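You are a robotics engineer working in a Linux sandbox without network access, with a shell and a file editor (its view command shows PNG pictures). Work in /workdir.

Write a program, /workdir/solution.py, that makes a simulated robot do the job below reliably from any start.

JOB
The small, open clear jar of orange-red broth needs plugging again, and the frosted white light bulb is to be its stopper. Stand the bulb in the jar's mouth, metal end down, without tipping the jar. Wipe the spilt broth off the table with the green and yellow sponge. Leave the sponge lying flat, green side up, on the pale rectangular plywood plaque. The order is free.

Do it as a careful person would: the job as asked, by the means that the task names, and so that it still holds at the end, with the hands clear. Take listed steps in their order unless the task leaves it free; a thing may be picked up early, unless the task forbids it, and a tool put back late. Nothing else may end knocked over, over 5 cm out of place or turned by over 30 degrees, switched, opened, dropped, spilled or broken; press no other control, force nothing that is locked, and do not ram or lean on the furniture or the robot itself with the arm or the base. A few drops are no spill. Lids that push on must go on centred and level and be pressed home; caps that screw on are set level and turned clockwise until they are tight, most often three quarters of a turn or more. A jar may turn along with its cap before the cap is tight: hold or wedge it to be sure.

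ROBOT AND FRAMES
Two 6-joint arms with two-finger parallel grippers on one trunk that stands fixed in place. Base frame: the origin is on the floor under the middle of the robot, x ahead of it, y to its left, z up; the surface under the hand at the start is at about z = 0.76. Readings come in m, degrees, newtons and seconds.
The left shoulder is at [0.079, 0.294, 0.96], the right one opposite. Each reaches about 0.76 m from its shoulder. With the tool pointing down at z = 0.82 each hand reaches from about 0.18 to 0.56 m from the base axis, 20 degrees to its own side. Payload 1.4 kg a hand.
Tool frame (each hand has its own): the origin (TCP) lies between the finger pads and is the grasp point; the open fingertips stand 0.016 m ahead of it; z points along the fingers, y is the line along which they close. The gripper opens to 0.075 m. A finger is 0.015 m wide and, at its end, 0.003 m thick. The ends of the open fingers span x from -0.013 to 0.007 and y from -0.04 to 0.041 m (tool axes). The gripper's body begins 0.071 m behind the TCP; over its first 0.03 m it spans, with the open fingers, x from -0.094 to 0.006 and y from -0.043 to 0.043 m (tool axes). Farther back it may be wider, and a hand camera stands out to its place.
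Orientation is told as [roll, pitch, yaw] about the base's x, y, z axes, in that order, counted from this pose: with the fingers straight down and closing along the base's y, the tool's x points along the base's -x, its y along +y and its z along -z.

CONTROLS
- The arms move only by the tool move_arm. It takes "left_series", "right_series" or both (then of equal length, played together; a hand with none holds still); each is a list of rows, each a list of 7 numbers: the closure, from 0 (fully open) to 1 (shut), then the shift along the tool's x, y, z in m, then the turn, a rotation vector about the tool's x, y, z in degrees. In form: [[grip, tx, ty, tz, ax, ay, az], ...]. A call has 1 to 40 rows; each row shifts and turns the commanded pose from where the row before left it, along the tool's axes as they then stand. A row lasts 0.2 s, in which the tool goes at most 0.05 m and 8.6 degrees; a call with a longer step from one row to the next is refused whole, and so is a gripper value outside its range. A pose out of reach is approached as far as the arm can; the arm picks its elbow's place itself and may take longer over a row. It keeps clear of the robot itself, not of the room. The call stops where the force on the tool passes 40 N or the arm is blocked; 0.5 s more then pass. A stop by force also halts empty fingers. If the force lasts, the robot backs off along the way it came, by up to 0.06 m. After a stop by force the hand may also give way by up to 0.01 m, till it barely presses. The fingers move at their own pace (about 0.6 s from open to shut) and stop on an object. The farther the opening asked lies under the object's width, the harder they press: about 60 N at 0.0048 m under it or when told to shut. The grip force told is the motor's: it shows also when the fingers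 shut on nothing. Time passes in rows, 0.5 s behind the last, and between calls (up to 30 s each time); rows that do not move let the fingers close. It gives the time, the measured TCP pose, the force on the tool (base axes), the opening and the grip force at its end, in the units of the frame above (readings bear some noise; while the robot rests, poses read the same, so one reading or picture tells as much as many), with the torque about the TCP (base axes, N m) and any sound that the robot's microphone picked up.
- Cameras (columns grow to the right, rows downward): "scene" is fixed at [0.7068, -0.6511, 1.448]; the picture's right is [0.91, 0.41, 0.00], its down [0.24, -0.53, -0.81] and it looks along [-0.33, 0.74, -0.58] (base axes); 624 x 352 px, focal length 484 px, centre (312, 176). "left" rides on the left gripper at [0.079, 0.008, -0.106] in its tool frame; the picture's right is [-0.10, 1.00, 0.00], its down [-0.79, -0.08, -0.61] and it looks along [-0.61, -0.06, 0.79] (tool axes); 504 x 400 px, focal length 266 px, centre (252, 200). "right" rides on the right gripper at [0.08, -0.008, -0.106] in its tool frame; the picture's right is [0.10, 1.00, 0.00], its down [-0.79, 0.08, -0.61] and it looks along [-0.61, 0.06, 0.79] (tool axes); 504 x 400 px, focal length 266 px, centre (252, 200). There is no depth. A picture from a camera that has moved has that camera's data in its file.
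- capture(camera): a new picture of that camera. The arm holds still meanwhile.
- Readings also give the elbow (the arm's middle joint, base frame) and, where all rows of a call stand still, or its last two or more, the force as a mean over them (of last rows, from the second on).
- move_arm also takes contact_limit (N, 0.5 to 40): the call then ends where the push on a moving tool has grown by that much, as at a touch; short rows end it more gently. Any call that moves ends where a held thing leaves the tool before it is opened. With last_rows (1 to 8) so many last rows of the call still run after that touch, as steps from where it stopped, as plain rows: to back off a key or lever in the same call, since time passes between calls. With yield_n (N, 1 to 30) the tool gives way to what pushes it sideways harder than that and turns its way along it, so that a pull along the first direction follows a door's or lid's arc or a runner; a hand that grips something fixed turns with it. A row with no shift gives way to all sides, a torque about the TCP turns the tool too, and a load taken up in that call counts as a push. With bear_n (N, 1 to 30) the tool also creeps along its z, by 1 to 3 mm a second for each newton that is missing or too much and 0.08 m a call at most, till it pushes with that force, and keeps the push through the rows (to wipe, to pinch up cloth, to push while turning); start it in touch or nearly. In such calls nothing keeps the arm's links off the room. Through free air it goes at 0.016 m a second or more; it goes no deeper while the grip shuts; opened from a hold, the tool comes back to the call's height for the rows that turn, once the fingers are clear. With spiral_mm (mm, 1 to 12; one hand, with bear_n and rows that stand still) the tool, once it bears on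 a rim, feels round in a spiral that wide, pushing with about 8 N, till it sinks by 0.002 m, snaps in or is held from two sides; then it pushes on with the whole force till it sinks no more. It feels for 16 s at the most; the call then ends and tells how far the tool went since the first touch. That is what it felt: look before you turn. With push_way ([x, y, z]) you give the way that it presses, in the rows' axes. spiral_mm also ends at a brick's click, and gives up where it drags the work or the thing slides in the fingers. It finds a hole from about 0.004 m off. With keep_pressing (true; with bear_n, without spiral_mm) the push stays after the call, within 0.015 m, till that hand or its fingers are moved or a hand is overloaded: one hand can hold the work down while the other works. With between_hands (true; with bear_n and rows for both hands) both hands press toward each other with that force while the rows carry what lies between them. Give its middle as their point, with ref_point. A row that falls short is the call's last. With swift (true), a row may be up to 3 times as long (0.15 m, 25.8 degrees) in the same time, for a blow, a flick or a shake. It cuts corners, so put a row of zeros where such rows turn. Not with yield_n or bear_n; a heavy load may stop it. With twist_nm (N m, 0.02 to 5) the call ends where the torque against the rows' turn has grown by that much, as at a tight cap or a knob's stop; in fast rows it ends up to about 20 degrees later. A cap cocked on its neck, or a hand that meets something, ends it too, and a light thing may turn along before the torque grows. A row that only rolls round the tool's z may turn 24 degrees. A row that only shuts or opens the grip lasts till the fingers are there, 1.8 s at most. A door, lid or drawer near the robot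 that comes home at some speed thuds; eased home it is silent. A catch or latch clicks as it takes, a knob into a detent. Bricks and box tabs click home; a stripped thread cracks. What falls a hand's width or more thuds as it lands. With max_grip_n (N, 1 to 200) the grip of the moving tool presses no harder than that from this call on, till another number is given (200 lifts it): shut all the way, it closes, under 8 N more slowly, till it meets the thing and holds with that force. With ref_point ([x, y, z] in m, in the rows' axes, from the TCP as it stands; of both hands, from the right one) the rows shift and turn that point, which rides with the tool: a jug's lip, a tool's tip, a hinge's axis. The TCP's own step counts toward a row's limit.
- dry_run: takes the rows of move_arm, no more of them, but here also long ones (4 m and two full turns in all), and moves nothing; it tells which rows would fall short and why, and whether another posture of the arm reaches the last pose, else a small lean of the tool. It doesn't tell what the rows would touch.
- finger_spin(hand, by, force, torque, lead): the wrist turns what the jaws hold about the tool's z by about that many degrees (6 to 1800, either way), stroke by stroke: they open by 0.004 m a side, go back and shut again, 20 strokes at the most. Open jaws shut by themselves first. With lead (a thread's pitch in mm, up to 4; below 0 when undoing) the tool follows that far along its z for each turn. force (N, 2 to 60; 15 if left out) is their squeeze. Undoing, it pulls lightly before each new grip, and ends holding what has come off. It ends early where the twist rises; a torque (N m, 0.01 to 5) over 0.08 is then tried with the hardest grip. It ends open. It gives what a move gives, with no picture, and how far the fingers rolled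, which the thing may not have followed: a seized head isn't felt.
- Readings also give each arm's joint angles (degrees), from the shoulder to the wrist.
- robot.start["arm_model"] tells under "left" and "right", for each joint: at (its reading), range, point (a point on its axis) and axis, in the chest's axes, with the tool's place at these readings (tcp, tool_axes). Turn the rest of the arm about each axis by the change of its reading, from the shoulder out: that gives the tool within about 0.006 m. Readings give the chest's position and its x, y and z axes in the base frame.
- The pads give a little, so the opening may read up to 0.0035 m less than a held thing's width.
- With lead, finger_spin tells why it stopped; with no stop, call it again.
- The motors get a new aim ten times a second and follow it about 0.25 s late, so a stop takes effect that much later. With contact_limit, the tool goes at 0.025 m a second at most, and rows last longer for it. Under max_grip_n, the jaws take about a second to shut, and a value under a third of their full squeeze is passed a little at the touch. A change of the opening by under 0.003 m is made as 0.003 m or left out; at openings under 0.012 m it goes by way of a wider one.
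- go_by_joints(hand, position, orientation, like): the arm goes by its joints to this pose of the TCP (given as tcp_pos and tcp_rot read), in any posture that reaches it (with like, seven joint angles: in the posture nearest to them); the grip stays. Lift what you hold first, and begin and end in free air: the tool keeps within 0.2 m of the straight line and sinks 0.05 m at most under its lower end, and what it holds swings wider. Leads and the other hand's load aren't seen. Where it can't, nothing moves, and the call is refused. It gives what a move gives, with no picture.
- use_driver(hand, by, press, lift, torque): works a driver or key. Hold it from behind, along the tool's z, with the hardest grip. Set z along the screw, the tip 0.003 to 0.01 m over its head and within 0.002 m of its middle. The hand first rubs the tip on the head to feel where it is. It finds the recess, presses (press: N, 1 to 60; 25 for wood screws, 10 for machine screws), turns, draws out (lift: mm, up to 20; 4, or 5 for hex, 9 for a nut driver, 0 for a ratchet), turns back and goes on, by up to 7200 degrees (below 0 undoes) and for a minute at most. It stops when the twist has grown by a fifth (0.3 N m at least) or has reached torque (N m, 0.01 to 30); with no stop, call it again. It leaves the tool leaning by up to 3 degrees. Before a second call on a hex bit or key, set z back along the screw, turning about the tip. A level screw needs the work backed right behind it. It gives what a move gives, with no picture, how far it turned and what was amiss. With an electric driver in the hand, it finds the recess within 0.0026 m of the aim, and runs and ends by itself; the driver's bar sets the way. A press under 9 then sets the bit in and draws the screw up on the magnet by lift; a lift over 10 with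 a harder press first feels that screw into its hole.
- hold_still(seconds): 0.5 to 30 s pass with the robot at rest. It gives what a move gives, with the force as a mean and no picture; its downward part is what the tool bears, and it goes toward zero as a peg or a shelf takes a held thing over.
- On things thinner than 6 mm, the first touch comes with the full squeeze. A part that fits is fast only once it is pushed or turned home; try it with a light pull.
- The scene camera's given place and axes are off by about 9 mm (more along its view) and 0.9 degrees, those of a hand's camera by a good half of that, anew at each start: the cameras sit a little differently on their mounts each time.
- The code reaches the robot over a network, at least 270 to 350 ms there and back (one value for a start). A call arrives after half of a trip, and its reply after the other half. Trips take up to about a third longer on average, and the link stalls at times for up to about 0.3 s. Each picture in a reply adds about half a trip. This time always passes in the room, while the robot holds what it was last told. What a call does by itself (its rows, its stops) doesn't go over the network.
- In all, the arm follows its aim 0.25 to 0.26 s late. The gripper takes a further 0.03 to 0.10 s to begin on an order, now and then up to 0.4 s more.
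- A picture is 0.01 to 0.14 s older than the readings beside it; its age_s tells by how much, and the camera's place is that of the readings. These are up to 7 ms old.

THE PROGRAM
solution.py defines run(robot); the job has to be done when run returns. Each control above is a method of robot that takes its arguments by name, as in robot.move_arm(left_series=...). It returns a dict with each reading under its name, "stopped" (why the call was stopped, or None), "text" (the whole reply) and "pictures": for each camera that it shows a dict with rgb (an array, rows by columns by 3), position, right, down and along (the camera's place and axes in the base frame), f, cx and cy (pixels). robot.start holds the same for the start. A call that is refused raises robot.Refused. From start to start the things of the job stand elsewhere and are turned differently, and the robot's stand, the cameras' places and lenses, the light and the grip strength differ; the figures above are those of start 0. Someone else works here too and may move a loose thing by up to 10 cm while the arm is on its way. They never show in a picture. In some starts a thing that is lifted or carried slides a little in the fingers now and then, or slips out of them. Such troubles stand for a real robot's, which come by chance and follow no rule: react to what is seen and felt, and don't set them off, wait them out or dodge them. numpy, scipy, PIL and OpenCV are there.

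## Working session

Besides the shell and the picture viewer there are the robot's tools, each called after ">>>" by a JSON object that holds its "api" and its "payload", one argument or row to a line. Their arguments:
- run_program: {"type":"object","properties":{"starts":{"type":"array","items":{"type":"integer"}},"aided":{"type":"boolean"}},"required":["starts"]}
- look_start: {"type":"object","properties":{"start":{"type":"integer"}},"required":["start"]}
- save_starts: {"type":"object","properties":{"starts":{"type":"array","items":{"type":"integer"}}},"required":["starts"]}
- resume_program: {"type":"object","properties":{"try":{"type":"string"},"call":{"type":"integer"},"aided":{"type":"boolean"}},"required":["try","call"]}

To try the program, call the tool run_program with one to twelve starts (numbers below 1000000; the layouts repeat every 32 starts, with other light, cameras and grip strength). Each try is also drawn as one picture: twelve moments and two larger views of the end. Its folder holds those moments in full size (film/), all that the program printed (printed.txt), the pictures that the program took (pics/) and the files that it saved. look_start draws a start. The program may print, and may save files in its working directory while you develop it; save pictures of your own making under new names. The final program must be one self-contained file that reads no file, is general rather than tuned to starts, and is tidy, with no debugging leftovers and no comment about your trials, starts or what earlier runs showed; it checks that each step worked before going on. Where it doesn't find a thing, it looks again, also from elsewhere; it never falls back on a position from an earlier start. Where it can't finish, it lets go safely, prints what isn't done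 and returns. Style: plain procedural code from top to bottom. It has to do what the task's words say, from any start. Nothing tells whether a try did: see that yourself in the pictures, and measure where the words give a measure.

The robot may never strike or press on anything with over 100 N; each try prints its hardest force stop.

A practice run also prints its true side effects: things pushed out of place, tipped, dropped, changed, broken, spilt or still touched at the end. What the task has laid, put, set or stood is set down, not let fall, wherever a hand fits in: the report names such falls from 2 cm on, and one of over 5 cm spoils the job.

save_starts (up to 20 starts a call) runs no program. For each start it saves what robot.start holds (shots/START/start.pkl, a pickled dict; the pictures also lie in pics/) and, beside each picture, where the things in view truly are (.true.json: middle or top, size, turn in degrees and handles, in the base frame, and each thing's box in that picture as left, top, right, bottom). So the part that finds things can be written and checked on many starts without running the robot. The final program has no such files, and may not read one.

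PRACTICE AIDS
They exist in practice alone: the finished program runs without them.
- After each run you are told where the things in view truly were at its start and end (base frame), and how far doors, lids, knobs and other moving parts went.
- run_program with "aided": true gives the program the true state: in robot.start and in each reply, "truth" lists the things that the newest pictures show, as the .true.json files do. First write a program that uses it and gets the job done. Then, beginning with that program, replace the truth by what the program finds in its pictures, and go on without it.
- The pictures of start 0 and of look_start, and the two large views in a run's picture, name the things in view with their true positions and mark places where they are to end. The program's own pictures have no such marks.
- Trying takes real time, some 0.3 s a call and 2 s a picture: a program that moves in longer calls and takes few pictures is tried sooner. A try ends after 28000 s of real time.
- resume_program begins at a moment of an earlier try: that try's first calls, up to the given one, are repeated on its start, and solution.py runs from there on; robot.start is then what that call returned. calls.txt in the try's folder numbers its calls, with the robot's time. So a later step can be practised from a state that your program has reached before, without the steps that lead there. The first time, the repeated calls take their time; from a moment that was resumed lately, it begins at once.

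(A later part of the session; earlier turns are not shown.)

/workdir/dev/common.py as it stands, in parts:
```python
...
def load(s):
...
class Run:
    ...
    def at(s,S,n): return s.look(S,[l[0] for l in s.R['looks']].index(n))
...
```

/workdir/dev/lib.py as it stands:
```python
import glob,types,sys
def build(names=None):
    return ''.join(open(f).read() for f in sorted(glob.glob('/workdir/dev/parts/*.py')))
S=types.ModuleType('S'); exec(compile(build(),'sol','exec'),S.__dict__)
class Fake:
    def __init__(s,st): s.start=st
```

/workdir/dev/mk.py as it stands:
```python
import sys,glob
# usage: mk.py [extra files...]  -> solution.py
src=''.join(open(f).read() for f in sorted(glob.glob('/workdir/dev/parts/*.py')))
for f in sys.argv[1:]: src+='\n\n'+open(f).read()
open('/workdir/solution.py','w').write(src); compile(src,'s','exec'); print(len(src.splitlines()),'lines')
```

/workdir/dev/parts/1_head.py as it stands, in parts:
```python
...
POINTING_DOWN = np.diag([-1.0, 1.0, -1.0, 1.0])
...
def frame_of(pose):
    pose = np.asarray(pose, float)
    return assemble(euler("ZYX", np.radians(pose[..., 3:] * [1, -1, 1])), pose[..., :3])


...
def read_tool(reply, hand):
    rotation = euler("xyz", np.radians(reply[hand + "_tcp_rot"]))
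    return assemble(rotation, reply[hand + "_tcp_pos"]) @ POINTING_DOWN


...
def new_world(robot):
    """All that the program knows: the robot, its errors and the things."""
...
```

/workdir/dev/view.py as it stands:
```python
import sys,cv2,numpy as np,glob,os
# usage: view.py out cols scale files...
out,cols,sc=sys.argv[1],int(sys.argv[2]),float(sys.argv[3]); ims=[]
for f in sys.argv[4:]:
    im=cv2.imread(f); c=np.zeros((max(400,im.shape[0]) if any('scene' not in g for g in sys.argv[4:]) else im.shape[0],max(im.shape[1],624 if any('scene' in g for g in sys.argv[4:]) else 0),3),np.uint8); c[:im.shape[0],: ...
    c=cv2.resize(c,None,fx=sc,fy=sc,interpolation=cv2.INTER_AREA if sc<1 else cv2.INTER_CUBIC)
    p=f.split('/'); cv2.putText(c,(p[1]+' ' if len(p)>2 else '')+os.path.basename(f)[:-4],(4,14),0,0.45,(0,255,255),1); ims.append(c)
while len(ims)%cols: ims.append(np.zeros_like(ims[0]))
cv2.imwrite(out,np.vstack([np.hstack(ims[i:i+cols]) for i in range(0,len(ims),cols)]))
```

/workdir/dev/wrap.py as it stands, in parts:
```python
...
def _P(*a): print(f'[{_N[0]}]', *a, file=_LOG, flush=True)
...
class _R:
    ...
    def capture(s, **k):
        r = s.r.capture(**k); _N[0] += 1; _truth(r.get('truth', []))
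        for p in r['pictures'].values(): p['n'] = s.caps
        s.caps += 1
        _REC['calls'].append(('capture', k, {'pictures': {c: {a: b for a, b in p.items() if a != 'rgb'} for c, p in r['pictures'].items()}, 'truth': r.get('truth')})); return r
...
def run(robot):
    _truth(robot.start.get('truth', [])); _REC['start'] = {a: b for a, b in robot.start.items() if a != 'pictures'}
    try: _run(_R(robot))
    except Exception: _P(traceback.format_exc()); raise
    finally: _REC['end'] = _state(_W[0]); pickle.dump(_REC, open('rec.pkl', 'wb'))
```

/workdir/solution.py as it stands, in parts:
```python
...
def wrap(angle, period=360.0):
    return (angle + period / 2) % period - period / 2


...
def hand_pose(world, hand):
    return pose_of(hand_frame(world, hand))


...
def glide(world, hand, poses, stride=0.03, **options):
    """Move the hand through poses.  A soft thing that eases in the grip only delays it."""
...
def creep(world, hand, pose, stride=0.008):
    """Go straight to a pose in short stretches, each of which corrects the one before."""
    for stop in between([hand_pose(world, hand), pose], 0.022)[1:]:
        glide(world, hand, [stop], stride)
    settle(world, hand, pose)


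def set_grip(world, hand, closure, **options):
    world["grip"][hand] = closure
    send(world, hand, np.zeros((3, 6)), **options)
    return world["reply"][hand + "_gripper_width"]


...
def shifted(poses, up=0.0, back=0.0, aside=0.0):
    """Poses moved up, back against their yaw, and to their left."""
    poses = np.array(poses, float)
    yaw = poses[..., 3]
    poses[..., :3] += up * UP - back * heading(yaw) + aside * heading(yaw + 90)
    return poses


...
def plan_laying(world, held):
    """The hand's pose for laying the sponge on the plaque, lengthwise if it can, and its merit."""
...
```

View /workdir/runs/010_start21/film.png

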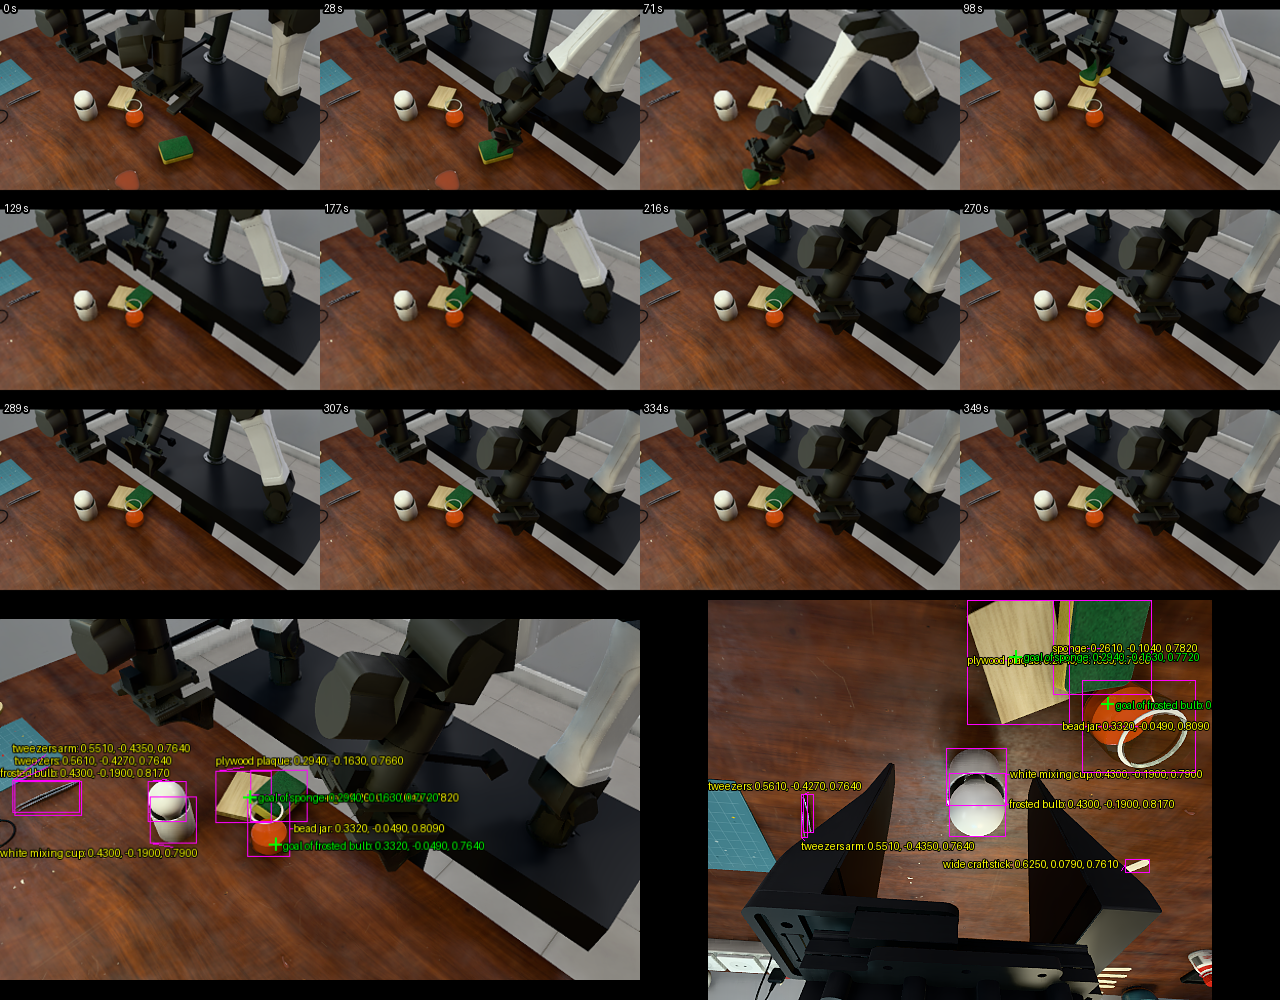

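```bash
cd /workdir && sed -n '/> lay_sponge/,/> recover/p' runs/010_start21/log.txt | grep -v held | head -22 | cut -c1-170; python - <<'E'
import pickle
R=pickle.load(open('runs/010_start21/rec.pkl','rb'))
for i in (50,54,55): print(i+1,R['calls'][i][2]['text'][:900],'\n')
E
echo; sed -n '/> lay_sponge/,/> recover/p' runs/010_start14/log.txt | head -34 | cut -c1-170;  echo; sed -n '/> lay_sponge/,/> recover/p' runs/010_start18/log.txt | head -30 | cut -c1-170
```

```text
[47] > lay_sponge
[48]  mv l 23 [ 0.176 -0.058  0.874  8.879 40.174 -1.023] F [0 0 5] w 0.0383 7.9 t 92.6 
[50] look s:bu,ja,pl l: | bu(-11,0) ja(-8,1) pl(-10,1) 1.3s
[51]  mv l 16 [ 0.258 -0.112  0.919  7.743 39.747  1.232] F [-2  9 -2] w 0.038 7.3 t 97.6 
[53] look s:bu,ja,pl l: | bu(-11,0) ja(-8,1) pl(-10,0) 1.0s
[54]  mv l 4 [ 0.258 -0.112  0.919  7.836 39.743  1.134] F [-1  5 -1] w 0.038 7.3 t 100.6 
[55]  mv l 6 [ 0.258 -0.112  0.919  7.836 39.743  1.134] F [-2  6 -1] w 0.038 7.2 t 101.6 
[56]  mv l 9 [ 0.258 -0.112  0.919  7.836 39.742  1.134] F [ 0  5 -1] w 0.038 6.9 t 102.6 
[57]  mv l 11 [ 0.258 -0.112  0.919  7.836 39.742  1.134] F [-2  4 -1] w 0.038 7.2 t 103.7 
[58]  mv l 14 [ 0.258 -0.112  0.919  7.836 39.742  1.134] F [-1  4 -1] w 0.038 7.6 t 104.7 
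[59]  mv l 16 [ 0.258 -0.112  0.919  7.836 39.742  1.134] F [ 0  5 -1] w 0.038 7.2 t 105.7 
[60]  mv l 18 [ 0.258 -0.112  0.919  7.836 39.742  1.134] F [-1  5 -1] w 0.038 7.1 t 106.7 
[61]  mv l 15 [ 0.258 -0.112  0.919  7.836 39.742  1.134] F [-2  5 -1] w 0.038 7.1 t 107.7 
[62]  mv l 15 [ 0.258 -0.112  0.919  7.936 39.744  1.134] F [-1  4 -1] w 0.038 7.3 t 108.7 
[63]  mv l 15 [ 0.258 -0.113  0.919  7.936 39.744  1.134] F [-1  4 -1] w 0.038 7.1 t 109.7 
[64]  mv l 15 [ 0.258 -0.113  0.919  7.936 39.744  1.134] F [-1  5 -1] w 0.038 7.8 t 110.7 
[64] > release left [(0.04, 0), (0.08, 0.02)]
[65]  mv l 3 [ 0.258 -0.113  0.92   7.836 39.741  1.034] F [0 0 0] w 0.0749 0.1 t 113.2 
[66]  mv l 10 [ 0.258 -0.113  0.925  7.837 39.65   1.436] F [-1  8 -3] w 0.0749 0.0 t 114.2 
[67]    TRUTH MOVED sponge [ 0.266 -0.107  0.908  9.574  0.   ] -> [ 0.261 -0.104  0.782 11.872  0.   ]
[68] look s:bu,ja,pl,sp l:bu,ja,st | bu(-11,-1) ja(-9,-1) pl(-10,-1) sp(-15,-3) st(-20,-10) 1.6s
[68] !! clean_up Setback the sponge is not on the plaque
51 time: 97.6
left_tcp_pos: [0.2587, -0.1133, 0.9269]
left_tcp_rot: [0.9, -39.9, 6.8]
left_ft_force: [-1.6, 8.8, -2.2]
left_ft_torque: [-0.03, -0.01, 0.01]
left_gripper_width: 0.038
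left_finger_force: 7.3
left_joint angles: [73.4, 37.9, 0.0, 68.7, 66.5, 129.4, 78.1]
left_elbow: [0.112, 0.1249, 1.1682]
left hand out of reach, approached as far as the arm can: row 10 (row 10: the arm would meet the other arm; short by 0.006 m and 0.0 degrees)
right_tcp_pos: [0.3307, -0.2152, 0.9558]
right_tcp_rot: [0.4, -0.2, -0.1]
right_ft_force: [-0.4, 1.0, -0.5]
right_ft_torque: [0.02, -0.03, 0.01]
right_gripper_width: 0.0749
right_finger_force: 0.1
right_joint angles: [14.9, 11.7, 0.0, 97.2, 70.9, 89.7, 15.0]
right_elbow: [0.1311, -0.2809, 1.219]
left joints allow a turn about the tool's z of: [0.0, -30.0]
chest position: [0.0001, -0.0, 0.96]
chest axes: [[1.0, 0.0, 0.0], [0.0, 1.0, 0.0], [0.0, 0.0, 1.0]] 

55 time: 101.6
left_tcp_pos: [0.2589, -0.1134, 0.9271]
left_tcp_rot: [0.8, -39.9, 6.9]
left_ft_force: [-1.9, 5.5, -1.4]
left_ft_torque: [-0.01, -0.03, 0.02]
left_gripper_width: 0.038
left_finger_force: 7.2
left_joint angles: [73.4, 37.9, 0.0, 68.6, 66.5, 129.4, 78.1]
left_elbow: [0.112, 0.126, 1.1679]
left hand out of reach, approached as far as the arm can: row 1 (row 1: the arm would meet the other arm; short by 0.007 m and 0.0 degrees)
right_tcp_pos: [0.3307, -0.2152, 0.9558]
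right_tcp_rot: [0.4, -0.2, -0.1]
right_ft_force: [0.4, -0.2, -1.0]
right_ft_torque: [-0.01, 0.0, 0.0]
right_gripper_width: 0.0749
right_finger_force: 0.0
right_joint angles: [14.9, 11.7, 0.0, 97.2, 70.9, 89.7, 15.0]
right_elbow: [0.1311, -0.2809, 1.219]
left joints allow a turn about the tool's z of: [0.0, -30.0]
chest position: [0.0001, -0.0, 0.96]
chest axes: [[1.0, 0.0, 0.0], [0.0, 1.0, 0.0], [0.0, 0.0, 1.0]] 

56 time: 102.6
left_tcp_pos: [0.259, -0.1135, 0.9271]
left_tcp_rot: [0.8, -39.9, 6.9]
left_ft_force: [-0.4, 5.4, -0.7]
left_ft_torque: [0.0, -0.02, 0.01]
left_gripper_width: 0.038
left_finger_force: 6.9
left_joint angles: [73.4, 37.9, 0.0, 68.6, 66.5, 129.4, 78.1]
left_elbow: [0.112, 0.126, 1.1679]
left hand out of reach, approached as far as the arm can: row 1 (row 1: the arm would meet the other arm; short by 0.008 m and 0.0 degrees)
right_tcp_pos: [0.3307, -0.2152, 0.9558]
right_tcp_rot: [0.4, -0.2, -0.1]
right_ft_force: [0.1, 0.8, 0.5]
right_ft_torque: [-0.01, 0.04, -0.04]
right_gripper_width: 0.0749
right_finger_force: 0.1
right_joint angles: [14.9, 11.7, 0.0, 97.2, 70.9, 89.7, 15.0]
right_elbow: [0.1311, -0.2809, 1.219]
left joints allow a turn about the tool's z of: [0.0, -30.0]
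chest position: [0.0001, -0.0, 0.96]
chest axes: [[1.0, 0.0, 0.0], [0.0, 1.0, 0.0], [0.0, 0.0, 1.0]] 


[50] > lay_sponge
[51]  mv l 29 [   0.256    0.087    0.865 -138.959   19.894   -0.032] F [-1  0  2] w 0.038 6.8 t 107.8 
[52]    held sponge true-est [ 0.  1. -6.] tilt true 0.0 est [-0. -0.] dyaw 0 ('corners z', [0.84, 0.839, 0.838, 0.837])
[53]    held sponge true-est [ 0.  1. -6.] tilt true 0.0 est [-0. -0.] dyaw 0 ('corners z', [0.839, 0.839, 0.838, 0.837])
[53] look s:bu,ja,pl,st l:pl | bu(-2,3) ja(-4,3) pl(-2,1) st(-5,2) 1.2s
[54]  mv l 17 [   0.288   -0.046    0.847 -139.496   20.039    0.242] F [ 3 -2  1] w 0.038 7.1 t 114.1 
[55]    held sponge true-est [ 1.  0. -7.] tilt true 0.0 est [0. 0.] dyaw 0 ('corners z', [0.82, 0.82, 0.819, 0.818])
[56]    held sponge true-est [ 1.  0. -7.] tilt true 0.0 est [0. 0.] dyaw 0 ('corners z', [0.82, 0.82, 0.819, 0.818])
[56] look s:bu,ja,pl,st l: | bu(-2,3) ja(-4,3) pl(-1,1) st(-5,2) 1.1s
[57]  mv l 4 [   0.287   -0.046    0.83  -139.528   20.28     0.234] F [-1  0  1] w 0.038 6.8 t 117.7 
[58]  mv l 4 [   0.287   -0.046    0.813 -139.422   20.178   -0.07 ] F [0 1 1] w 0.038 7.1 t 119.5 
[59]  mv l 4 [   0.288   -0.046    0.802 -139.327   20.177    0.13 ] F [0 1 4] w 0.038 7.6 t 121.1 
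[60]  mv l 2 [   0.288   -0.046    0.799 -139.437   20.178    0.533] F [-1  0  4] w 0.038 7.4 t 122.3 
[61]  mv l 2 [   0.288   -0.046    0.797 -139.534   20.179    0.434] F [-3  3  6] w 0.0381 8.3 t 123.5 
[61] > release left [(0.04, 0), (0.08, 0.02)]
[62]  mv l 3 [   0.288   -0.047    0.8   -139.64    20.28     0.736] F [ 1 -1  1] w 0.075 0.1 t 125.5 
[63]  mv l 10 [   0.297   -0.027    0.853 -138.266   19.509   -2.735] F [-1  0 -2] w 0.075 0.0 t 128.3 
[64]    TRUTH MOVED sponge [ 0.289 -0.046  0.832 40.638  0.   ] -> [ 0.294 -0.04   0.815 54.537  0.   ]
[65] look s:bu,ja,pl,st l: | bu(-2,3) ja(-4,3) pl(-1,0) st(-5,2) 1.9s
[65] > look_around left ['sponge']
[66]  mv l 24 [  0.334   0.176   0.984 -25.734  21.002  -0.545] F [ 3 -2  0] w 0.075 0.0 t 136.2 
[67]    TRUTH MOVED sponge [ 0.294 -0.039  0.816 54.537  0.   ] -> [  0.358   0.018   0.782 -78.44    0.   ]
[68] look s:bu,ja,pl,st l:bu,ja,pl,sp,st | bu(-2,3) ja(-4,3) pl(-2,2) sp(2,-1) st(-5,3) 2.8s
[68] !! clean_up Setback the sponge is not on the plaque
[68] > recover
[84] > lay_sponge
[85]  mv l 20 [   0.256    0.083    0.875 -139.028   20.015    1.371] F [1 1 1] w 0.038 8.0 t 168.6 
[86]  mv l 2 [   0.254    0.085    0.866 -138.594   20.111   -0.038] F [0 0 2] w 0.038 8.8 t 169.9 
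[87]    held sponge true-est [-5. -5.  4.] tilt true 0.0 est [ 0. -0.] dyaw -0 ('corners z', [0.867, 0.855, 0.859, 0.869])
[88]    held sponge true-est [-5. -5.  4.] tilt true 0.0 est [ 0. -0.] dyaw 0 ('corners z', [0.867, 0.855, 0.859, 0.869])
[88] look s:bu,ja,pl,st l:pl | bu(-3,3) ja(-4,3) pl(-2,1) st(-5,3) 1.2s
[89]  mv l 17 [   0.286   -0.047    0.847 -140.115   20.103    0.477] F [1 0 2] w 0.038 8.3 t 176.2 
[90]    held sponge true-est [-4. -5.  1.] tilt true 0.0 est [0. 0.] dyaw 0 ('corners z', [0.846, 0.834, 0.837, 0.848])
[91]    held sponge true-est [-4. -5.  1.] tilt true 0.0 est [0. 0.] dyaw 0 ('corners z', [0.846, 0.834, 0.837, 0.848])

[50] > lay_sponge
[51]  mv l 22 [ 0.137 -0.01   0.896 23.674 19.687  0.363] F [1 2 2] w 0.0381 7.3 t 105.6 
[52]    held sponge true-est [17.  1. -2.] tilt true 0.0 est [-0.  0.] dyaw 0 ('corners z', [0.873, 0.873, 0.872, 0.873])
[53]    held sponge true-est [17.  1. -3.] tilt true 0.0 est [-0.  0.] dyaw 0 ('corners z', [0.873, 0.873, 0.872, 0.873])
[53] look s:bu,ja,pl,st l:bu,pl,st | bu(-16,3) ja(-18,3) pl(-16,2) st(-21,3) 1.3s
[54]  mv l 18 [ 0.256 -0.129  0.849 -0.593 20.683  0.153] F [-2  0  2] w 0.0381 7.1 t 112.2 
[55]    held sponge true-est [14. -1. -5.] tilt true 0.0 est [1. 0.] dyaw -0 ('corners z', [0.824, 0.824, 0.823, 0.823])
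[56]    held sponge true-est [14. -1. -5.] tilt true 0.0 est [1. 0.] dyaw -0 ('corners z', [0.823, 0.824, 0.823, 0.823])
[56] look s:bu,ja,pl,st l:bu,st | bu(-16,3) ja(-18,3) pl(-15,2) st(-21,3) 1.3s
[57]  mv l 4 [ 0.253 -0.13   0.83  -0.972 20.11   0.273] F [ 0 -1  1] w 0.0381 7.5 t 115.9 
[58]  mv l 4 [ 0.252 -0.131  0.811 -0.975 20.123  0.284] F [0 1 2] w 0.0381 7.6 t 117.5 
[59]  mv l 3 [ 0.252 -0.131  0.799 -0.796 20.231 -0.306] F [0 0 3] w 0.0381 7.6 t 118.9 
[60]  mv l 2 [ 0.252 -0.131  0.799 -0.796 20.231 -0.306] F [0 1 4] w 0.0381 8.2 t 119.9 
[61]  mv l 2 [ 0.252 -0.131  0.799 -0.796 20.231 -0.306] F [0 0 2] w 0.0381 7.2 t 120.9 
[62]  mv l 2 [ 0.252 -0.131  0.799 -0.796 20.231 -0.306] F [0 0 2] w 0.0381 8.6 t 121.9 
[63]  mv l 2 [ 0.252 -0.131  0.799 -0.796 20.231 -0.306] F [0 0 3] w 0.0381 7.9 t 122.9 
[63] > release left [(0.04, 0), (0.08, 0.02)]
[64]  mv l 3 [ 0.252 -0.131  0.797 -0.776 20.027 -0.113] F [-1  1  1] w 0.075 0.0 t 124.5 
[65]  mv l 11 [ 0.231 -0.126  0.861 -1.883 19.088  1.618] F [ 1 -2 -1] w 0.075 0.0 t 127.5 
[66]    TRUTH MOVED sponge [ 0.27  -0.13   0.836 -1.023  0.   ] -> [ 0.259 -0.149  0.788 -3.835  0.   ]
[67] look s:bu,ja,sp,st l:bu,sp | bu(-16,3) ja(-19,3) sp(-16,2) st(-21,3) 1.4s
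[67] !! clean_up Setback the sponge is not on the plaque
[67] > recover
[86] > lay_sponge
[87]  mv l 15 [ 0.133 -0.012  0.903 24.202 19.388 -1.474] F [ 1 -2  0] w 0.0381 8.2 t 165.5 
[88]  mv l 2 [ 0.134 -0.009  0.899 23.968 19.967 -0.558] F [ 0 -2  1] w 0.0381 7.9 t 166.7 
[89]    held sponge true-est [16. -2.  0.] tilt true 0.0 est [-0. -1.] dyaw -0 ('corners z', [0.88, 0.878, 0.877, 0.879])
[90]    held sponge true-est [16. -2.  0.] tilt true 0.0 est [-0. -1.] dyaw -0 ('corners z', [0.88, 0.878, 0.877, 0.879])
[90] look s:bu,ja,pl,st l:bu,pl,st | bu(-16,4) ja(-18,3) pl(-16,2) st(-20,3) 1.6s
[91]  mv l 17 [ 0.253 -0.129  0.847 -0.865 20.862  0.167] F [ 0 -1  1] w 0.0381 7.7 t 173.2 
```

```bash
cd /workdir/dev && cat > t17.py <<'E'
import sys
from common import *
from lib import S
ims=[]
for a in sys.argv[1:]:
    d,n=a.split(':'); R=Run(d)
    _,w,shots,T=R.at(S,int(n))
    ims.append(np.hstack([cv2.resize(s['rgb'][...,::-1],None,fx=352/s['rgb'].shape[0],fy=352/s['rgb'].shape[0]) for s in shots]))
cv2.imwrite('/workdir/pics/looks.png',np.vstack(ims))
E
python t17.py 010_start14:56 010_start14:65 010_start18:56 010_start18:67
```

```text
(no output)
```

View /workdir/pics/looks.png

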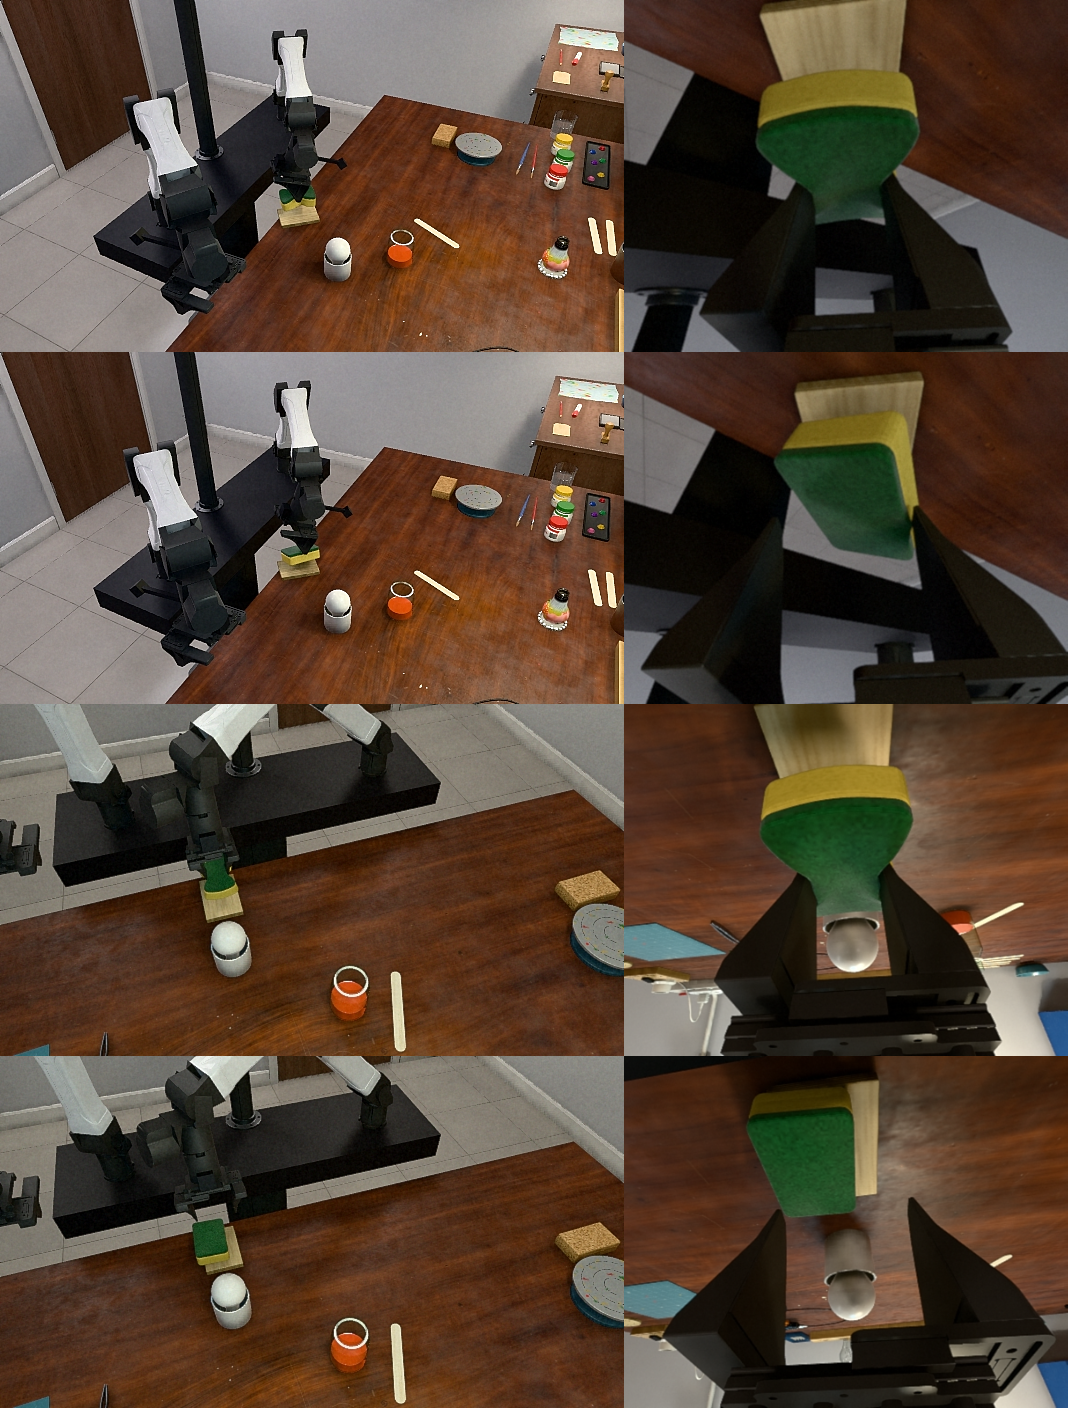

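```bash
cd /workdir/dev && cat > res.py <<'E'
"""res.py RUN CALL body.py : builds solution.py that resumes from the world at the look of that call"""
import sys,pickle,base64,subprocess,zlib
R=pickle.load(open(f'/workdir/runs/{sys.argv[1]}/rec.pkl','rb')); n=int(sys.argv[2])
w=[l for l in R['looks'] if l[0]<=n][-1][1]
blob=base64.b64encode(zlib.compress(pickle.dumps(w)))
open('/tmp/res_extra.py','w').write(f'''
import base64, zlib
def _run(robot):
    w = pickle.loads(zlib.decompress(base64.b64decode({blob!r}))); w['robot'] = robot; _W[0] = w; _N[0] = {n}
    w['reply'] = robot.start if 'left_tcp_pos' in robot.start else w['reply']
    body(w)
def snap(w, h='left'):
    r = w['robot'].capture(camera=h); t = [x for x in r.get('truth', []) if x['name'] == 'sponge' and 'corners' in x]
    if t: _P('SNAP', t[0]['centre'], [k[2] for k in t[0]['corners']], 'hand', hand_pose(w, h))
'''+open(sys.argv[3]).read())
subprocess.run(['python','/workdir/dev/mk.py','/workdir/dev/wrap.py','/tmp/res_extra.py'])
E
cat > /tmp/b.py <<'E'
def body(w):
    pose = plan_laying(w, w['held']['left'])[0]
    creep(w, 'left', pose); snap(w)
    w['held']['left'] = None
    set_grip(w, 'left', 0.0); snap(w)
    for i in range(4):
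        glide(w, 'left', [shifted(hand_pose(w, 'left'), 0.012)], 0.006); snap(w)
E
python res.py 010_start14 56 /tmp/b.py
```

```text
1362 lines
```

>>> {"api": "resume_program", "payload": {
  "try": "runs/010_start14",
  "call": 56,
  "aided": true
}}

```text
start 14: the program ran to its end; ended at 134 s after 16 calls; force stops 0; side effects: sponge is still touched; picture: runs/011_start14/film.png
truly, at the start (base frame, m): frosted bulb middle [0.48, -0.19, 0.817], turned -90.0 degrees; bead jar top [0.606, -0.081, 0.764], turned -90.0 degrees; sponge middle [0.477, 0.225, 0.776]; plywood plaque top [0.289, -0.046, 0.772], turned 133.0 degrees; plywood plaque middle [0.289, -0.046, 0.766], turned -139.0 degrees; tweezers arm middle [0.601, -0.435, 0.764], turned to -0.0 degrees (shut 0.0, open 4.0); tweezers middle [0.611, -0.427, 0.764], turned -90.0 degrees; hard rubber glue board middle [0.64, -0.61, 0.761], turned -88.0 degrees; wide craft stick middle [0.664, 0.063, 0.761], turned -23.0 degrees; bead jar middle [0.606, -0.081, 0.809], turned -90.0 degrees; white mixing cup middle [0.48, -0.19, 0.79], turned -90.0 degrees; plywood disc middle [0.6, -0.8, 0.763], turned -50.0 degrees; plastic grass tuft middle [0.726, -0.467, 0.769], turned -102.0 degrees
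truly, at the end (base frame, m): frosted bulb middle [0.48, -0.19, 0.817], turned -90.0 degrees; bead jar top [0.606, -0.081, 0.764], turned -90.0 degrees; sponge middle [0.285, -0.042, 0.791]; plywood plaque top [0.289, -0.046, 0.772], turned 133.0 degrees; plywood plaque middle [0.289, -0.046, 0.766], turned -139.0 degrees; white mixing cup middle [0.48, -0.19, 0.79], turned -90.0 degrees; bead jar middle [0.606, -0.081, 0.809], turned -90.0 degrees; tweezers arm middle [0.601, -0.435, 0.764], turned to -0.0 degrees (shut 0.0, open 4.0); tweezers middle [0.611, -0.427, 0.764], turned -90.0 degrees; hard rubber glue board middle [0.64, -0.61, 0.761], turned -88.0 degrees; wide craft stick middle [0.664, 0.063, 0.761], turned -23.0 degrees; plywood disc middle [0.6, -0.8, 0.763], turned -50.0 degrees; plastic grass tuft middle [0.726, -0.467, 0.769], turned -102.0 degrees
truly, parts that move: tweezers arm turns from 0 (shut) to 4 (open) degrees: -0 at the start, -0 to -0 on the way, -0 at the end; turntable plate turns from 0 (shut) to 360 (open) degrees: -0 at the start, -0 to -0 on the way, -0 at the end
```

```bash
cd /workdir && grep -v -e held -e MOVED runs/011_start14/log.txt | cut -c1-140; ls runs/011_start14/pics | grep png | tail -8; python dev/view.py pics/v.png 3 0.8 $(ls runs/011_start14/pics/*left.png | tail -6)
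```

```text
[57]  mv l 4 [   0.288   -0.046    0.83  -139.495   20.141    0.243] F [0 0 1] w 0.038 7.4 t 116.7 
[58]  mv l 4 [   0.287   -0.045    0.813 -139.287   19.936   -0.264] F [1 1 1] w 0.038 7.0 t 118.3 
[59]  mv l 4 [   0.288   -0.047    0.801 -139.497   20.039    0.241] F [1 0 2] w 0.038 8.6 t 119.9 
[60]  mv l 2 [   0.288   -0.046    0.799 -139.506   20.039    0.642] F [ 0 -1  5] w 0.038 8.0 t 121.1 
[61]  mv l 2 [   0.288   -0.046    0.798 -139.402   20.238    0.64 ] F [-1  2  4] w 0.038 8.4 t 122.2 
[62] SNAP [0.289, -0.047, 0.788] [0.776, 0.775, 0.776, 0.775] hand [   0.288   -0.046    0.798 -139.402   20.238    0.64 ]
[63]  mv l 3 [   0.289   -0.047    0.8   -139.611   20.241    1.045] F [ 0 -1  0] w 0.075 0.1 t 124.9 
[64] SNAP [0.29, -0.048, 0.788] [0.775, 0.775, 0.789, 0.775] hand [   0.289   -0.047    0.8   -139.611   20.241    1.045]
[65]  mv l 4 [   0.284   -0.041    0.794 -138.866   20.133   -1.07 ] F [0 1 0] w 0.075 0.0 t 127.0 
[66] SNAP [0.288, -0.046, 0.788] [0.775, 0.801, 0.801, 0.775] hand [   0.284   -0.041    0.794 -138.866   20.133   -1.07 ]
[67]  mv l 4 [   0.282   -0.038    0.799 -138.436   20.028   -2.479] F [ 0  0 -2] w 0.075 0.2 t 129.0 
[68] SNAP [0.285, -0.042, 0.788] [0.801, 0.801, 0.801, 0.801] hand [   0.282   -0.038    0.799 -138.436   20.028   -2.479]
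[69]  mv l 4 [   0.282   -0.038    0.812 -138.436   20.029   -2.478] F [-1  0 -2] w 0.075 0.0 t 131.1 
[70] SNAP [0.285, -0.042, 0.788] [0.801, 0.801, 0.801, 0.801] hand [   0.282   -0.038    0.812 -138.436   20.029   -2.478]
[71]  mv l 4 [   0.282   -0.037    0.824 -138.331   20.027   -2.68 ] F [ 0  0 -3] w 0.075 0.0 t 133.1 
[72] SNAP [0.285, -0.042, 0.791] [0.781, 0.8, 0.801, 0.783] hand [   0.282   -0.037    0.824 -138.331   20.027   -2.68 ]
074_left.png
081_left.png
083_left.png
085_left.png
088_left.png
090_left.png
092_left.png
```

View /workdir/pics/v.png

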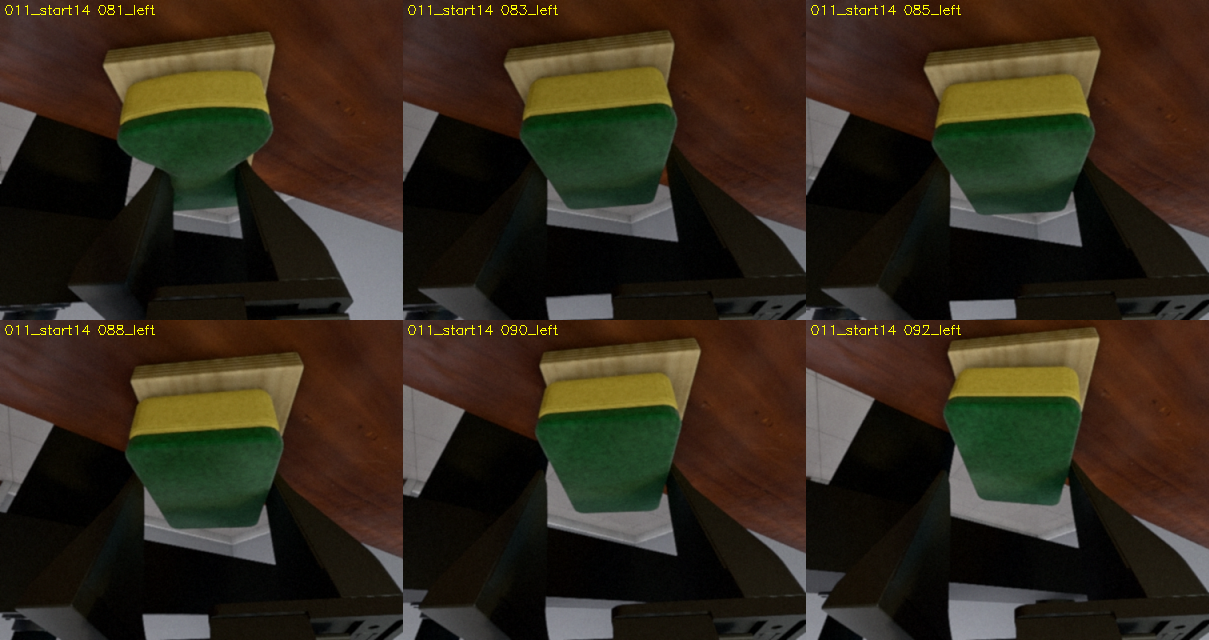

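```bash
cd /workdir/dev && cat > /tmp/b.py <<'E'
def body(w):
    pose = plan_laying(w, w['held']['left'])[0]
    creep(w, 'left', shifted(pose, 0.009)); snap(w)
    w['held']['left'] = None
    set_grip(w, 'left', 0.0); snap(w)
    for i in range(4):
        glide(w, 'left', [shifted(pose, 0.025 + 0.012 * i)], 0.006); snap(w)
E
python res.py 010_start14 56 /tmp/b.py
```

```text
1362 lines
```

>>> {"api": "resume_program", "payload": {
  "try": "runs/010_start14",
  "call": 56,
  "aided": true
}}

```text
start 14: the program ran to its end; ended at 130 s after 13 calls; force stops 0; side effects: none; picture: runs/012_start14/film.png
truly, at the start (base frame, m): frosted bulb middle [0.48, -0.19, 0.817], turned -90.0 degrees; bead jar top [0.606, -0.081, 0.764], turned -90.0 degrees; sponge middle [0.477, 0.225, 0.776]; plywood plaque top [0.289, -0.046, 0.772], turned 133.0 degrees; plywood plaque middle [0.289, -0.046, 0.766], turned -139.0 degrees; tweezers arm middle [0.601, -0.435, 0.764], turned to -0.0 degrees (shut 0.0, open 4.0); tweezers middle [0.611, -0.427, 0.764], turned -90.0 degrees; hard rubber glue board middle [0.64, -0.61, 0.761], turned -88.0 degrees; wide craft stick middle [0.664, 0.063, 0.761], turned -23.0 degrees; bead jar middle [0.606, -0.081, 0.809], turned -90.0 degrees; white mixing cup middle [0.48, -0.19, 0.79], turned -90.0 degrees; plywood disc middle [0.6, -0.8, 0.763], turned -50.0 degrees; plastic grass tuft middle [0.726, -0.467, 0.769], turned -102.0 degrees
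truly, at the end (base frame, m): frosted bulb middle [0.48, -0.19, 0.817], turned -90.0 degrees; bead jar top [0.606, -0.081, 0.764], turned -90.0 degrees; sponge middle [0.288, -0.044, 0.788]; plywood plaque top [0.289, -0.046, 0.772], turned 133.0 degrees; plywood plaque middle [0.289, -0.046, 0.766], turned -139.0 degrees; white mixing cup middle [0.48, -0.19, 0.79], turned -90.0 degrees; bead jar middle [0.606, -0.081, 0.809], turned -90.0 degrees; tweezers arm middle [0.601, -0.435, 0.764], turned to -0.0 degrees (shut 0.0, open 4.0); tweezers middle [0.611, -0.427, 0.764], turned -90.0 degrees; hard rubber glue board middle [0.64, -0.61, 0.761], turned -88.0 degrees; wide craft stick middle [0.664, 0.063, 0.761], turned -23.0 degrees; plywood disc middle [0.6, -0.8, 0.763], turned -50.0 degrees; plastic grass tuft middle [0.726, -0.467, 0.769], turned -102.0 degrees
truly, parts that move: tweezers arm turns from 0 (shut) to 4 (open) degrees: -0 at the start, -0 to -0 on the way, -0 at the end
```

```bash
cd /workdir && grep SNAP runs/012_start14/log.txt | cut -c1-140;  python dev/view.py pics/v.png 3 0.8 $(ls runs/012_start14/pics/*left.png | tail -6)
```

```text
[59] SNAP [0.289, -0.045, 0.791] [0.779, 0.779, 0.778, 0.777] hand [   0.287   -0.046    0.806 -139.392   19.936   -0.063]
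[61] SNAP [0.288, -0.044, 0.788] [0.775, 0.775, 0.789, 0.775] hand [   0.286   -0.045    0.804 -139.389   19.936   -0.163]
[63] SNAP [0.288, -0.044, 0.788] [0.775, 0.801, 0.801, 0.775] hand [   0.285   -0.04     0.809 -138.755   19.833   -1.77 ]
[65] SNAP [0.288, -0.044, 0.788] [0.801, 0.801, 0.789, 0.801] hand [   0.289   -0.047    0.836 -139.501   20.041    0.444]
[67] SNAP [0.288, -0.044, 0.788] [0.801, 0.801, 0.789, 0.801] hand [   0.286   -0.043    0.841 -139.18    19.937   -0.564]
[69] SNAP [0.288, -0.044, 0.788] [0.801, 0.801, 0.789, 0.801] hand [   0.288   -0.045    0.857 -139.192   20.036    0.036]
```

```bash
cd /workdir/dev && python - <<'E'
import pickle
R=pickle.load(open('../runs/010_start18/rec.pkl','rb'))
for i in (58,59,64): print(i+1,[l for l in R['calls'][i][2]['text'].splitlines() if 'reach' in l])
E
python res.py 010_start18 56 /tmp/b.py
```

```text
59 []
60 ["left hand out of reach, approached as far as the arm can: row 1 (row 1: the arm would meet the robot's body; short by 0.003 m and 0.0 degrees)"]
65 []
1362 lines
```

>>> {"api": "resume_program", "payload": {
  "try": "runs/010_start18",
  "call": 56,
  "aided": true
}}

```text
start 18: the program ran to its end; ended at 127 s after 13 calls; force stops 0; side effects: none; picture: runs/013_start18/film.png
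truly, at the start (base frame, m): frosted bulb middle [0.43, -0.14, 0.817], turned -90.0 degrees; bead jar top [0.579, 0.032, 0.764], turned -85.0 degrees; sponge middle [0.378, 0.279, 0.776]; plywood plaque top [0.268, -0.133, 0.772], turned 91.0 degrees; tweezers arm middle [0.551, -0.384, 0.764], turned to -0.0 degrees (shut 0.0, open 4.0); tweezers middle [0.561, -0.377, 0.764], turned -90.0 degrees; plywood plaque middle [0.268, -0.133, 0.766], turned 179.0 degrees; bead jar middle [0.579, 0.032, 0.809], turned -85.0 degrees; white mixing cup middle [0.43, -0.14, 0.79], turned -90.0 degrees; hard rubber glue board middle [0.59, -0.56, 0.761], turned -88.0 degrees; wide craft stick middle [0.613, 0.113, 0.761], turned -23.0 degrees
truly, at the end (base frame, m): frosted bulb middle [0.43, -0.14, 0.817], turned -90.0 degrees; bead jar top [0.579, 0.032, 0.764], turned -85.0 degrees; sponge middle [0.268, -0.132, 0.788]; plywood plaque top [0.268, -0.133, 0.772], turned 91.0 degrees; plywood plaque middle [0.268, -0.133, 0.766], turned 179.0 degrees; white mixing cup middle [0.43, -0.14, 0.79], turned -90.0 degrees; tweezers arm middle [0.551, -0.384, 0.764], turned to -0.0 degrees (shut 0.0, open 4.0); tweezers middle [0.561, -0.377, 0.764], turned -90.0 degrees; bead jar middle [0.579, 0.032, 0.809], turned -85.0 degrees; hard rubber glue board middle [0.59, -0.56, 0.761], turned -88.0 degrees; wide craft stick middle [0.616, 0.112, 0.761], turned -23.0 degrees
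truly, parts that move: tweezers arm turns from 0 (shut) to 4 (open) degrees: -0 at the start, -0 to -0 on the way, -0 at the end; turntable plate turns from 0 (shut) to 360 (open) degrees: -0 at the start, -0 to -0 on the way, -0 at the end
```

```bash
cd /workdir && grep SNAP runs/013_start18/log.txt | cut -c1-140;  python dev/view.py pics/v.png 3 0.8 $(ls runs/013_start18/pics/*left.png | tail -6)
```

```text
[59] SNAP [0.268, -0.131, 0.79] [0.777, 0.778, 0.777, 0.777] hand [ 0.251 -0.131  0.803 -1.146 20.076  0.338]
[61] SNAP [0.268, -0.132, 0.788] [0.775, 0.775, 0.775, 0.775] hand [ 0.251 -0.132  0.803 -1.048 20.081  0.243]
[63] SNAP [0.268, -0.132, 0.788] [0.775, 0.775, 0.775, 0.775] hand [ 0.25  -0.127  0.807 -1.459 19.149  1.497]
[65] SNAP [0.268, -0.132, 0.788] [0.775, 0.775, 0.775, 0.775] hand [ 0.252 -0.132  0.833 -1.126 19.763  0.022]
[67] SNAP [0.268, -0.132, 0.788] [0.775, 0.775, 0.775, 0.775] hand [ 0.252 -0.132  0.843 -1.048 19.968 -0.369]
[69] SNAP [0.268, -0.132, 0.788] [0.775, 0.775, 0.775, 0.775] hand [ 0.252 -0.13   0.857 -1.124 19.761  0.12 ]
```

```bash
cd /workdir && for d in runs/009_* runs/010_*; do echo -n "$d "; awk '/> lay_sponge/{f=1} f&&/held sponge/{h=$0} f&&/ look /{l=$0} f&&/  mv /{m[n++]=$0} f&&/> release/{print h; sub(/.*pl\(/,"pl(",l); printf "        %s  Fz:", substr(l,1,10); for(i=n-5;i<n;i++){s=m[i]; sub(/.*F \[/,"",s); sub(/\].*/,"",s); split(s,a," "); printf " %s",a[3]}; print ""; exit}' $d/log.txt | sed 's/.*true-est//; s/tilt true.*dyaw/dyaw/; s/(.corners z., //' | tr '\n' ' '; echo; done
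```

```text
runs/009_start0  [17. -2. -5.] dyaw -0 [0.824, 0.824, 0.823, 0.823])         pl(-16,-1)  Fz: 2 2 1 4 5 
runs/009_start2  [28. -1. -4.] dyaw -1 [0.823, 0.823, 0.823, 0.823])         pl(-27,-0)  Fz: 1 2 2 4 4 
runs/009_start4  [ 9. -1. -2.] dyaw -1 [0.828, 0.828, 0.829, 0.828])         pl(-3,2) s  Fz: -1 2 0 0 2 
runs/009_start5  [ 1. -6. -6.] dyaw 1 [0.821, 0.822, 0.823, 0.821])         [50] look   Fz: 2 1 2 2 3 
runs/009_start6  [ 2. -2. -2.] dyaw 0 [0.822, 0.822, 0.822, 0.821])         pl(-5,2) 1  Fz: 0 0 0 1 2 
runs/009_start7  [14.  4. -5.] dyaw -0 [0.823, 0.823, 0.823, 0.823])         pl(-10,-4)  Fz: 2 1 4 3 4 
runs/009_start8  [ 5. -3. -4.] dyaw -1 [0.846, 0.824, 0.824, 0.821])         pl(-6,-1)   Fz: 1 0 2 4 4 
runs/009_start9  [-2.  7. -4.] dyaw 1 [0.823, 0.823, 0.822, 0.822])         pl(5,-7) s  Fz: 1 1 2 1 4 
runs/010_start10  [ 4.  2. -7.] dyaw -0 [0.823, 0.823, 0.824, 0.825])         pl(0,-1) s  Fz: 3 3 4 5 5 
runs/010_start11  [ 5. -5. -5.] dyaw 0 [0.822, 0.822, 0.821, 0.822])         pl(-3,3) s  Fz: 1 3 2 3 4 
runs/010_start12  [10.  3. -3.] dyaw -1 [0.824, 0.825, 0.823, 0.822])         pl(-10,-4)  Fz: 2 4 4 4 4 
runs/010_start13  [11. -3. -5.] dyaw -1 [0.824, 0.823, 0.822, 0.822])         pl(-12,3)   Fz: 2 0 1 3 5 
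runs/010_start14  [ 1.  0. -7.] dyaw 0 [0.82, 0.82, 0.819, 0.818])         pl(-1,1) s  Fz: 1 1 4 4 6 
runs/010_start15  [ 7.  1. -5.] dyaw -0 [0.822, 0.822, 0.823, 0.823])         pl(-4,0) s  Fz: 2 1 1 1 2 
runs/010_start16  [11. -1. -5.] dyaw 1 [0.824, 0.824, 0.847, 0.822])         pl(-10,-1)  Fz: 0 2 1 4 4 
runs/010_start17  [-1. -1. -5.] dyaw 1 [0.82, 0.819, 0.819, 0.82])         pl(3,-1) s  Fz: 1 1 2 4 4 
runs/010_start18  [14. -1. -5.] dyaw -0 [0.823, 0.824, 0.823, 0.823])         pl(-15,2)   Fz: 3 4 2 2 3 
runs/010_start19  [-2. -4. -6.] dyaw -0 [0.822, 0.821, 0.821, 0.821])         pl(5,3) st  Fz: 1 3 4 5 5 
runs/010_start20  [-2.  2. -6.] dyaw 0 [0.821, 0.821, 0.821, 0.819])         [55] look   Fz: 1 2 2 4 5 
runs/010_start21  [ 8.  5. -3.] dyaw 1 [0.895, 0.896, 0.896, 0.896])         pl(-10,0)   Fz: -1 -1 -1 -1 -1 
```

```bash
cd /workdir/dev && cat > /tmp/probe.py <<'E'
def run(robot):
    w = new_world(robot); out = open('probe.txt', 'w'); hand = 'left'
    def dry(poses):
        tools = np.array([read_tool(robot.start, hand), *(frame_of(np.array(poses, float)) @ POINTING_DOWN)])
        steps = np.linalg.inv(tools[:-1]) @ tools[1:]
        rows = np.hstack([np.zeros((len(steps), 1)), steps[:, :3, 3], Rotation.from_matrix(steps[:, :3, :3]).as_rotvec(degrees=True)])
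        return robot.dry_run(left_series=rows.tolist())
    first = True
    for y, yaw, tilt in [(0.0, 0, 0), (0.0, 0, 20), (0.0, 0, 40), (-0.12, 0, 20), (0.12, 0, 20), (0.0, -90, 20), (0.0, -140, 20), (0.0, 40, 20)]:
        for z in (0.78, 0.80, 0.83, 0.86, 0.90, 0.95):
            r = dry([[0.36, y, 0.95, yaw / 2, tilt, 0], [0.36, y, z, yaw, tilt, 0], [0.06, y, z, yaw, tilt, 0]])
            if first: print({k: v for k, v in r.items()}, file=out); first = False
            print(y, yaw, tilt, z, r['text'].replace('\n', ' | ')[:230], file=out, flush=True)
E
python mk.py /tmp/probe.py
```

```text
1292 lines
```

>>> {"api": "run_program", "payload": {
  "starts": [0],
  "aided": true
}}

```text
start 0: the program ran to its end; ended at 16 s after 48 calls; force stops 0; side effects: sponge was laid on the spill, not wiped over it; picture: runs/014_start0/film.png
truly, at the start (base frame, m): frosted bulb middle [0.53, -0.14, 0.817], turned -90.0 degrees; bead jar top [0.673, 0.026, 0.764], turned 81.0 degrees; sponge middle [0.488, 0.24, 0.776]; plywood plaque top [0.369, -0.055, 0.772], turned 50.0 degrees; plywood plaque middle [0.369, -0.055, 0.766], turned 138.0 degrees; bead jar middle [0.673, 0.026, 0.809], turned 81.0 degrees; tweezers arm middle [0.651, -0.385, 0.764], turned to -0.0 degrees (shut 0.0, open 4.0); tweezers middle [0.661, -0.377, 0.764], turned -90.0 degrees; white mixing cup middle [0.53, -0.14, 0.79], turned -90.0 degrees; wide craft stick middle [0.714, 0.113, 0.761], turned -23.0 degrees
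truly, at the end (base frame, m): frosted bulb middle [0.53, -0.14, 0.817], turned -90.0 degrees; bead jar top [0.673, 0.026, 0.764], turned 81.0 degrees; sponge middle [0.488, 0.24, 0.776]; plywood plaque top [0.369, -0.055, 0.772], turned 50.0 degrees; plywood plaque middle [0.369, -0.055, 0.766], turned 138.0 degrees; bead jar middle [0.673, 0.026, 0.809], turned 81.0 degrees; tweezers arm middle [0.651, -0.385, 0.764], turned to -0.0 degrees (shut 0.0, open 4.0); tweezers middle [0.661, -0.377, 0.764], turned -90.0 degrees; white mixing cup middle [0.53, -0.14, 0.79], turned -90.0 degrees; wide craft stick middle [0.714, 0.113, 0.761], turned -23.0 degrees
truly, parts that move: tweezers arm turns from 0 (shut) to 4 (open) degrees: -0 at the start, -0 to -0 on the way, -0 at the end
```

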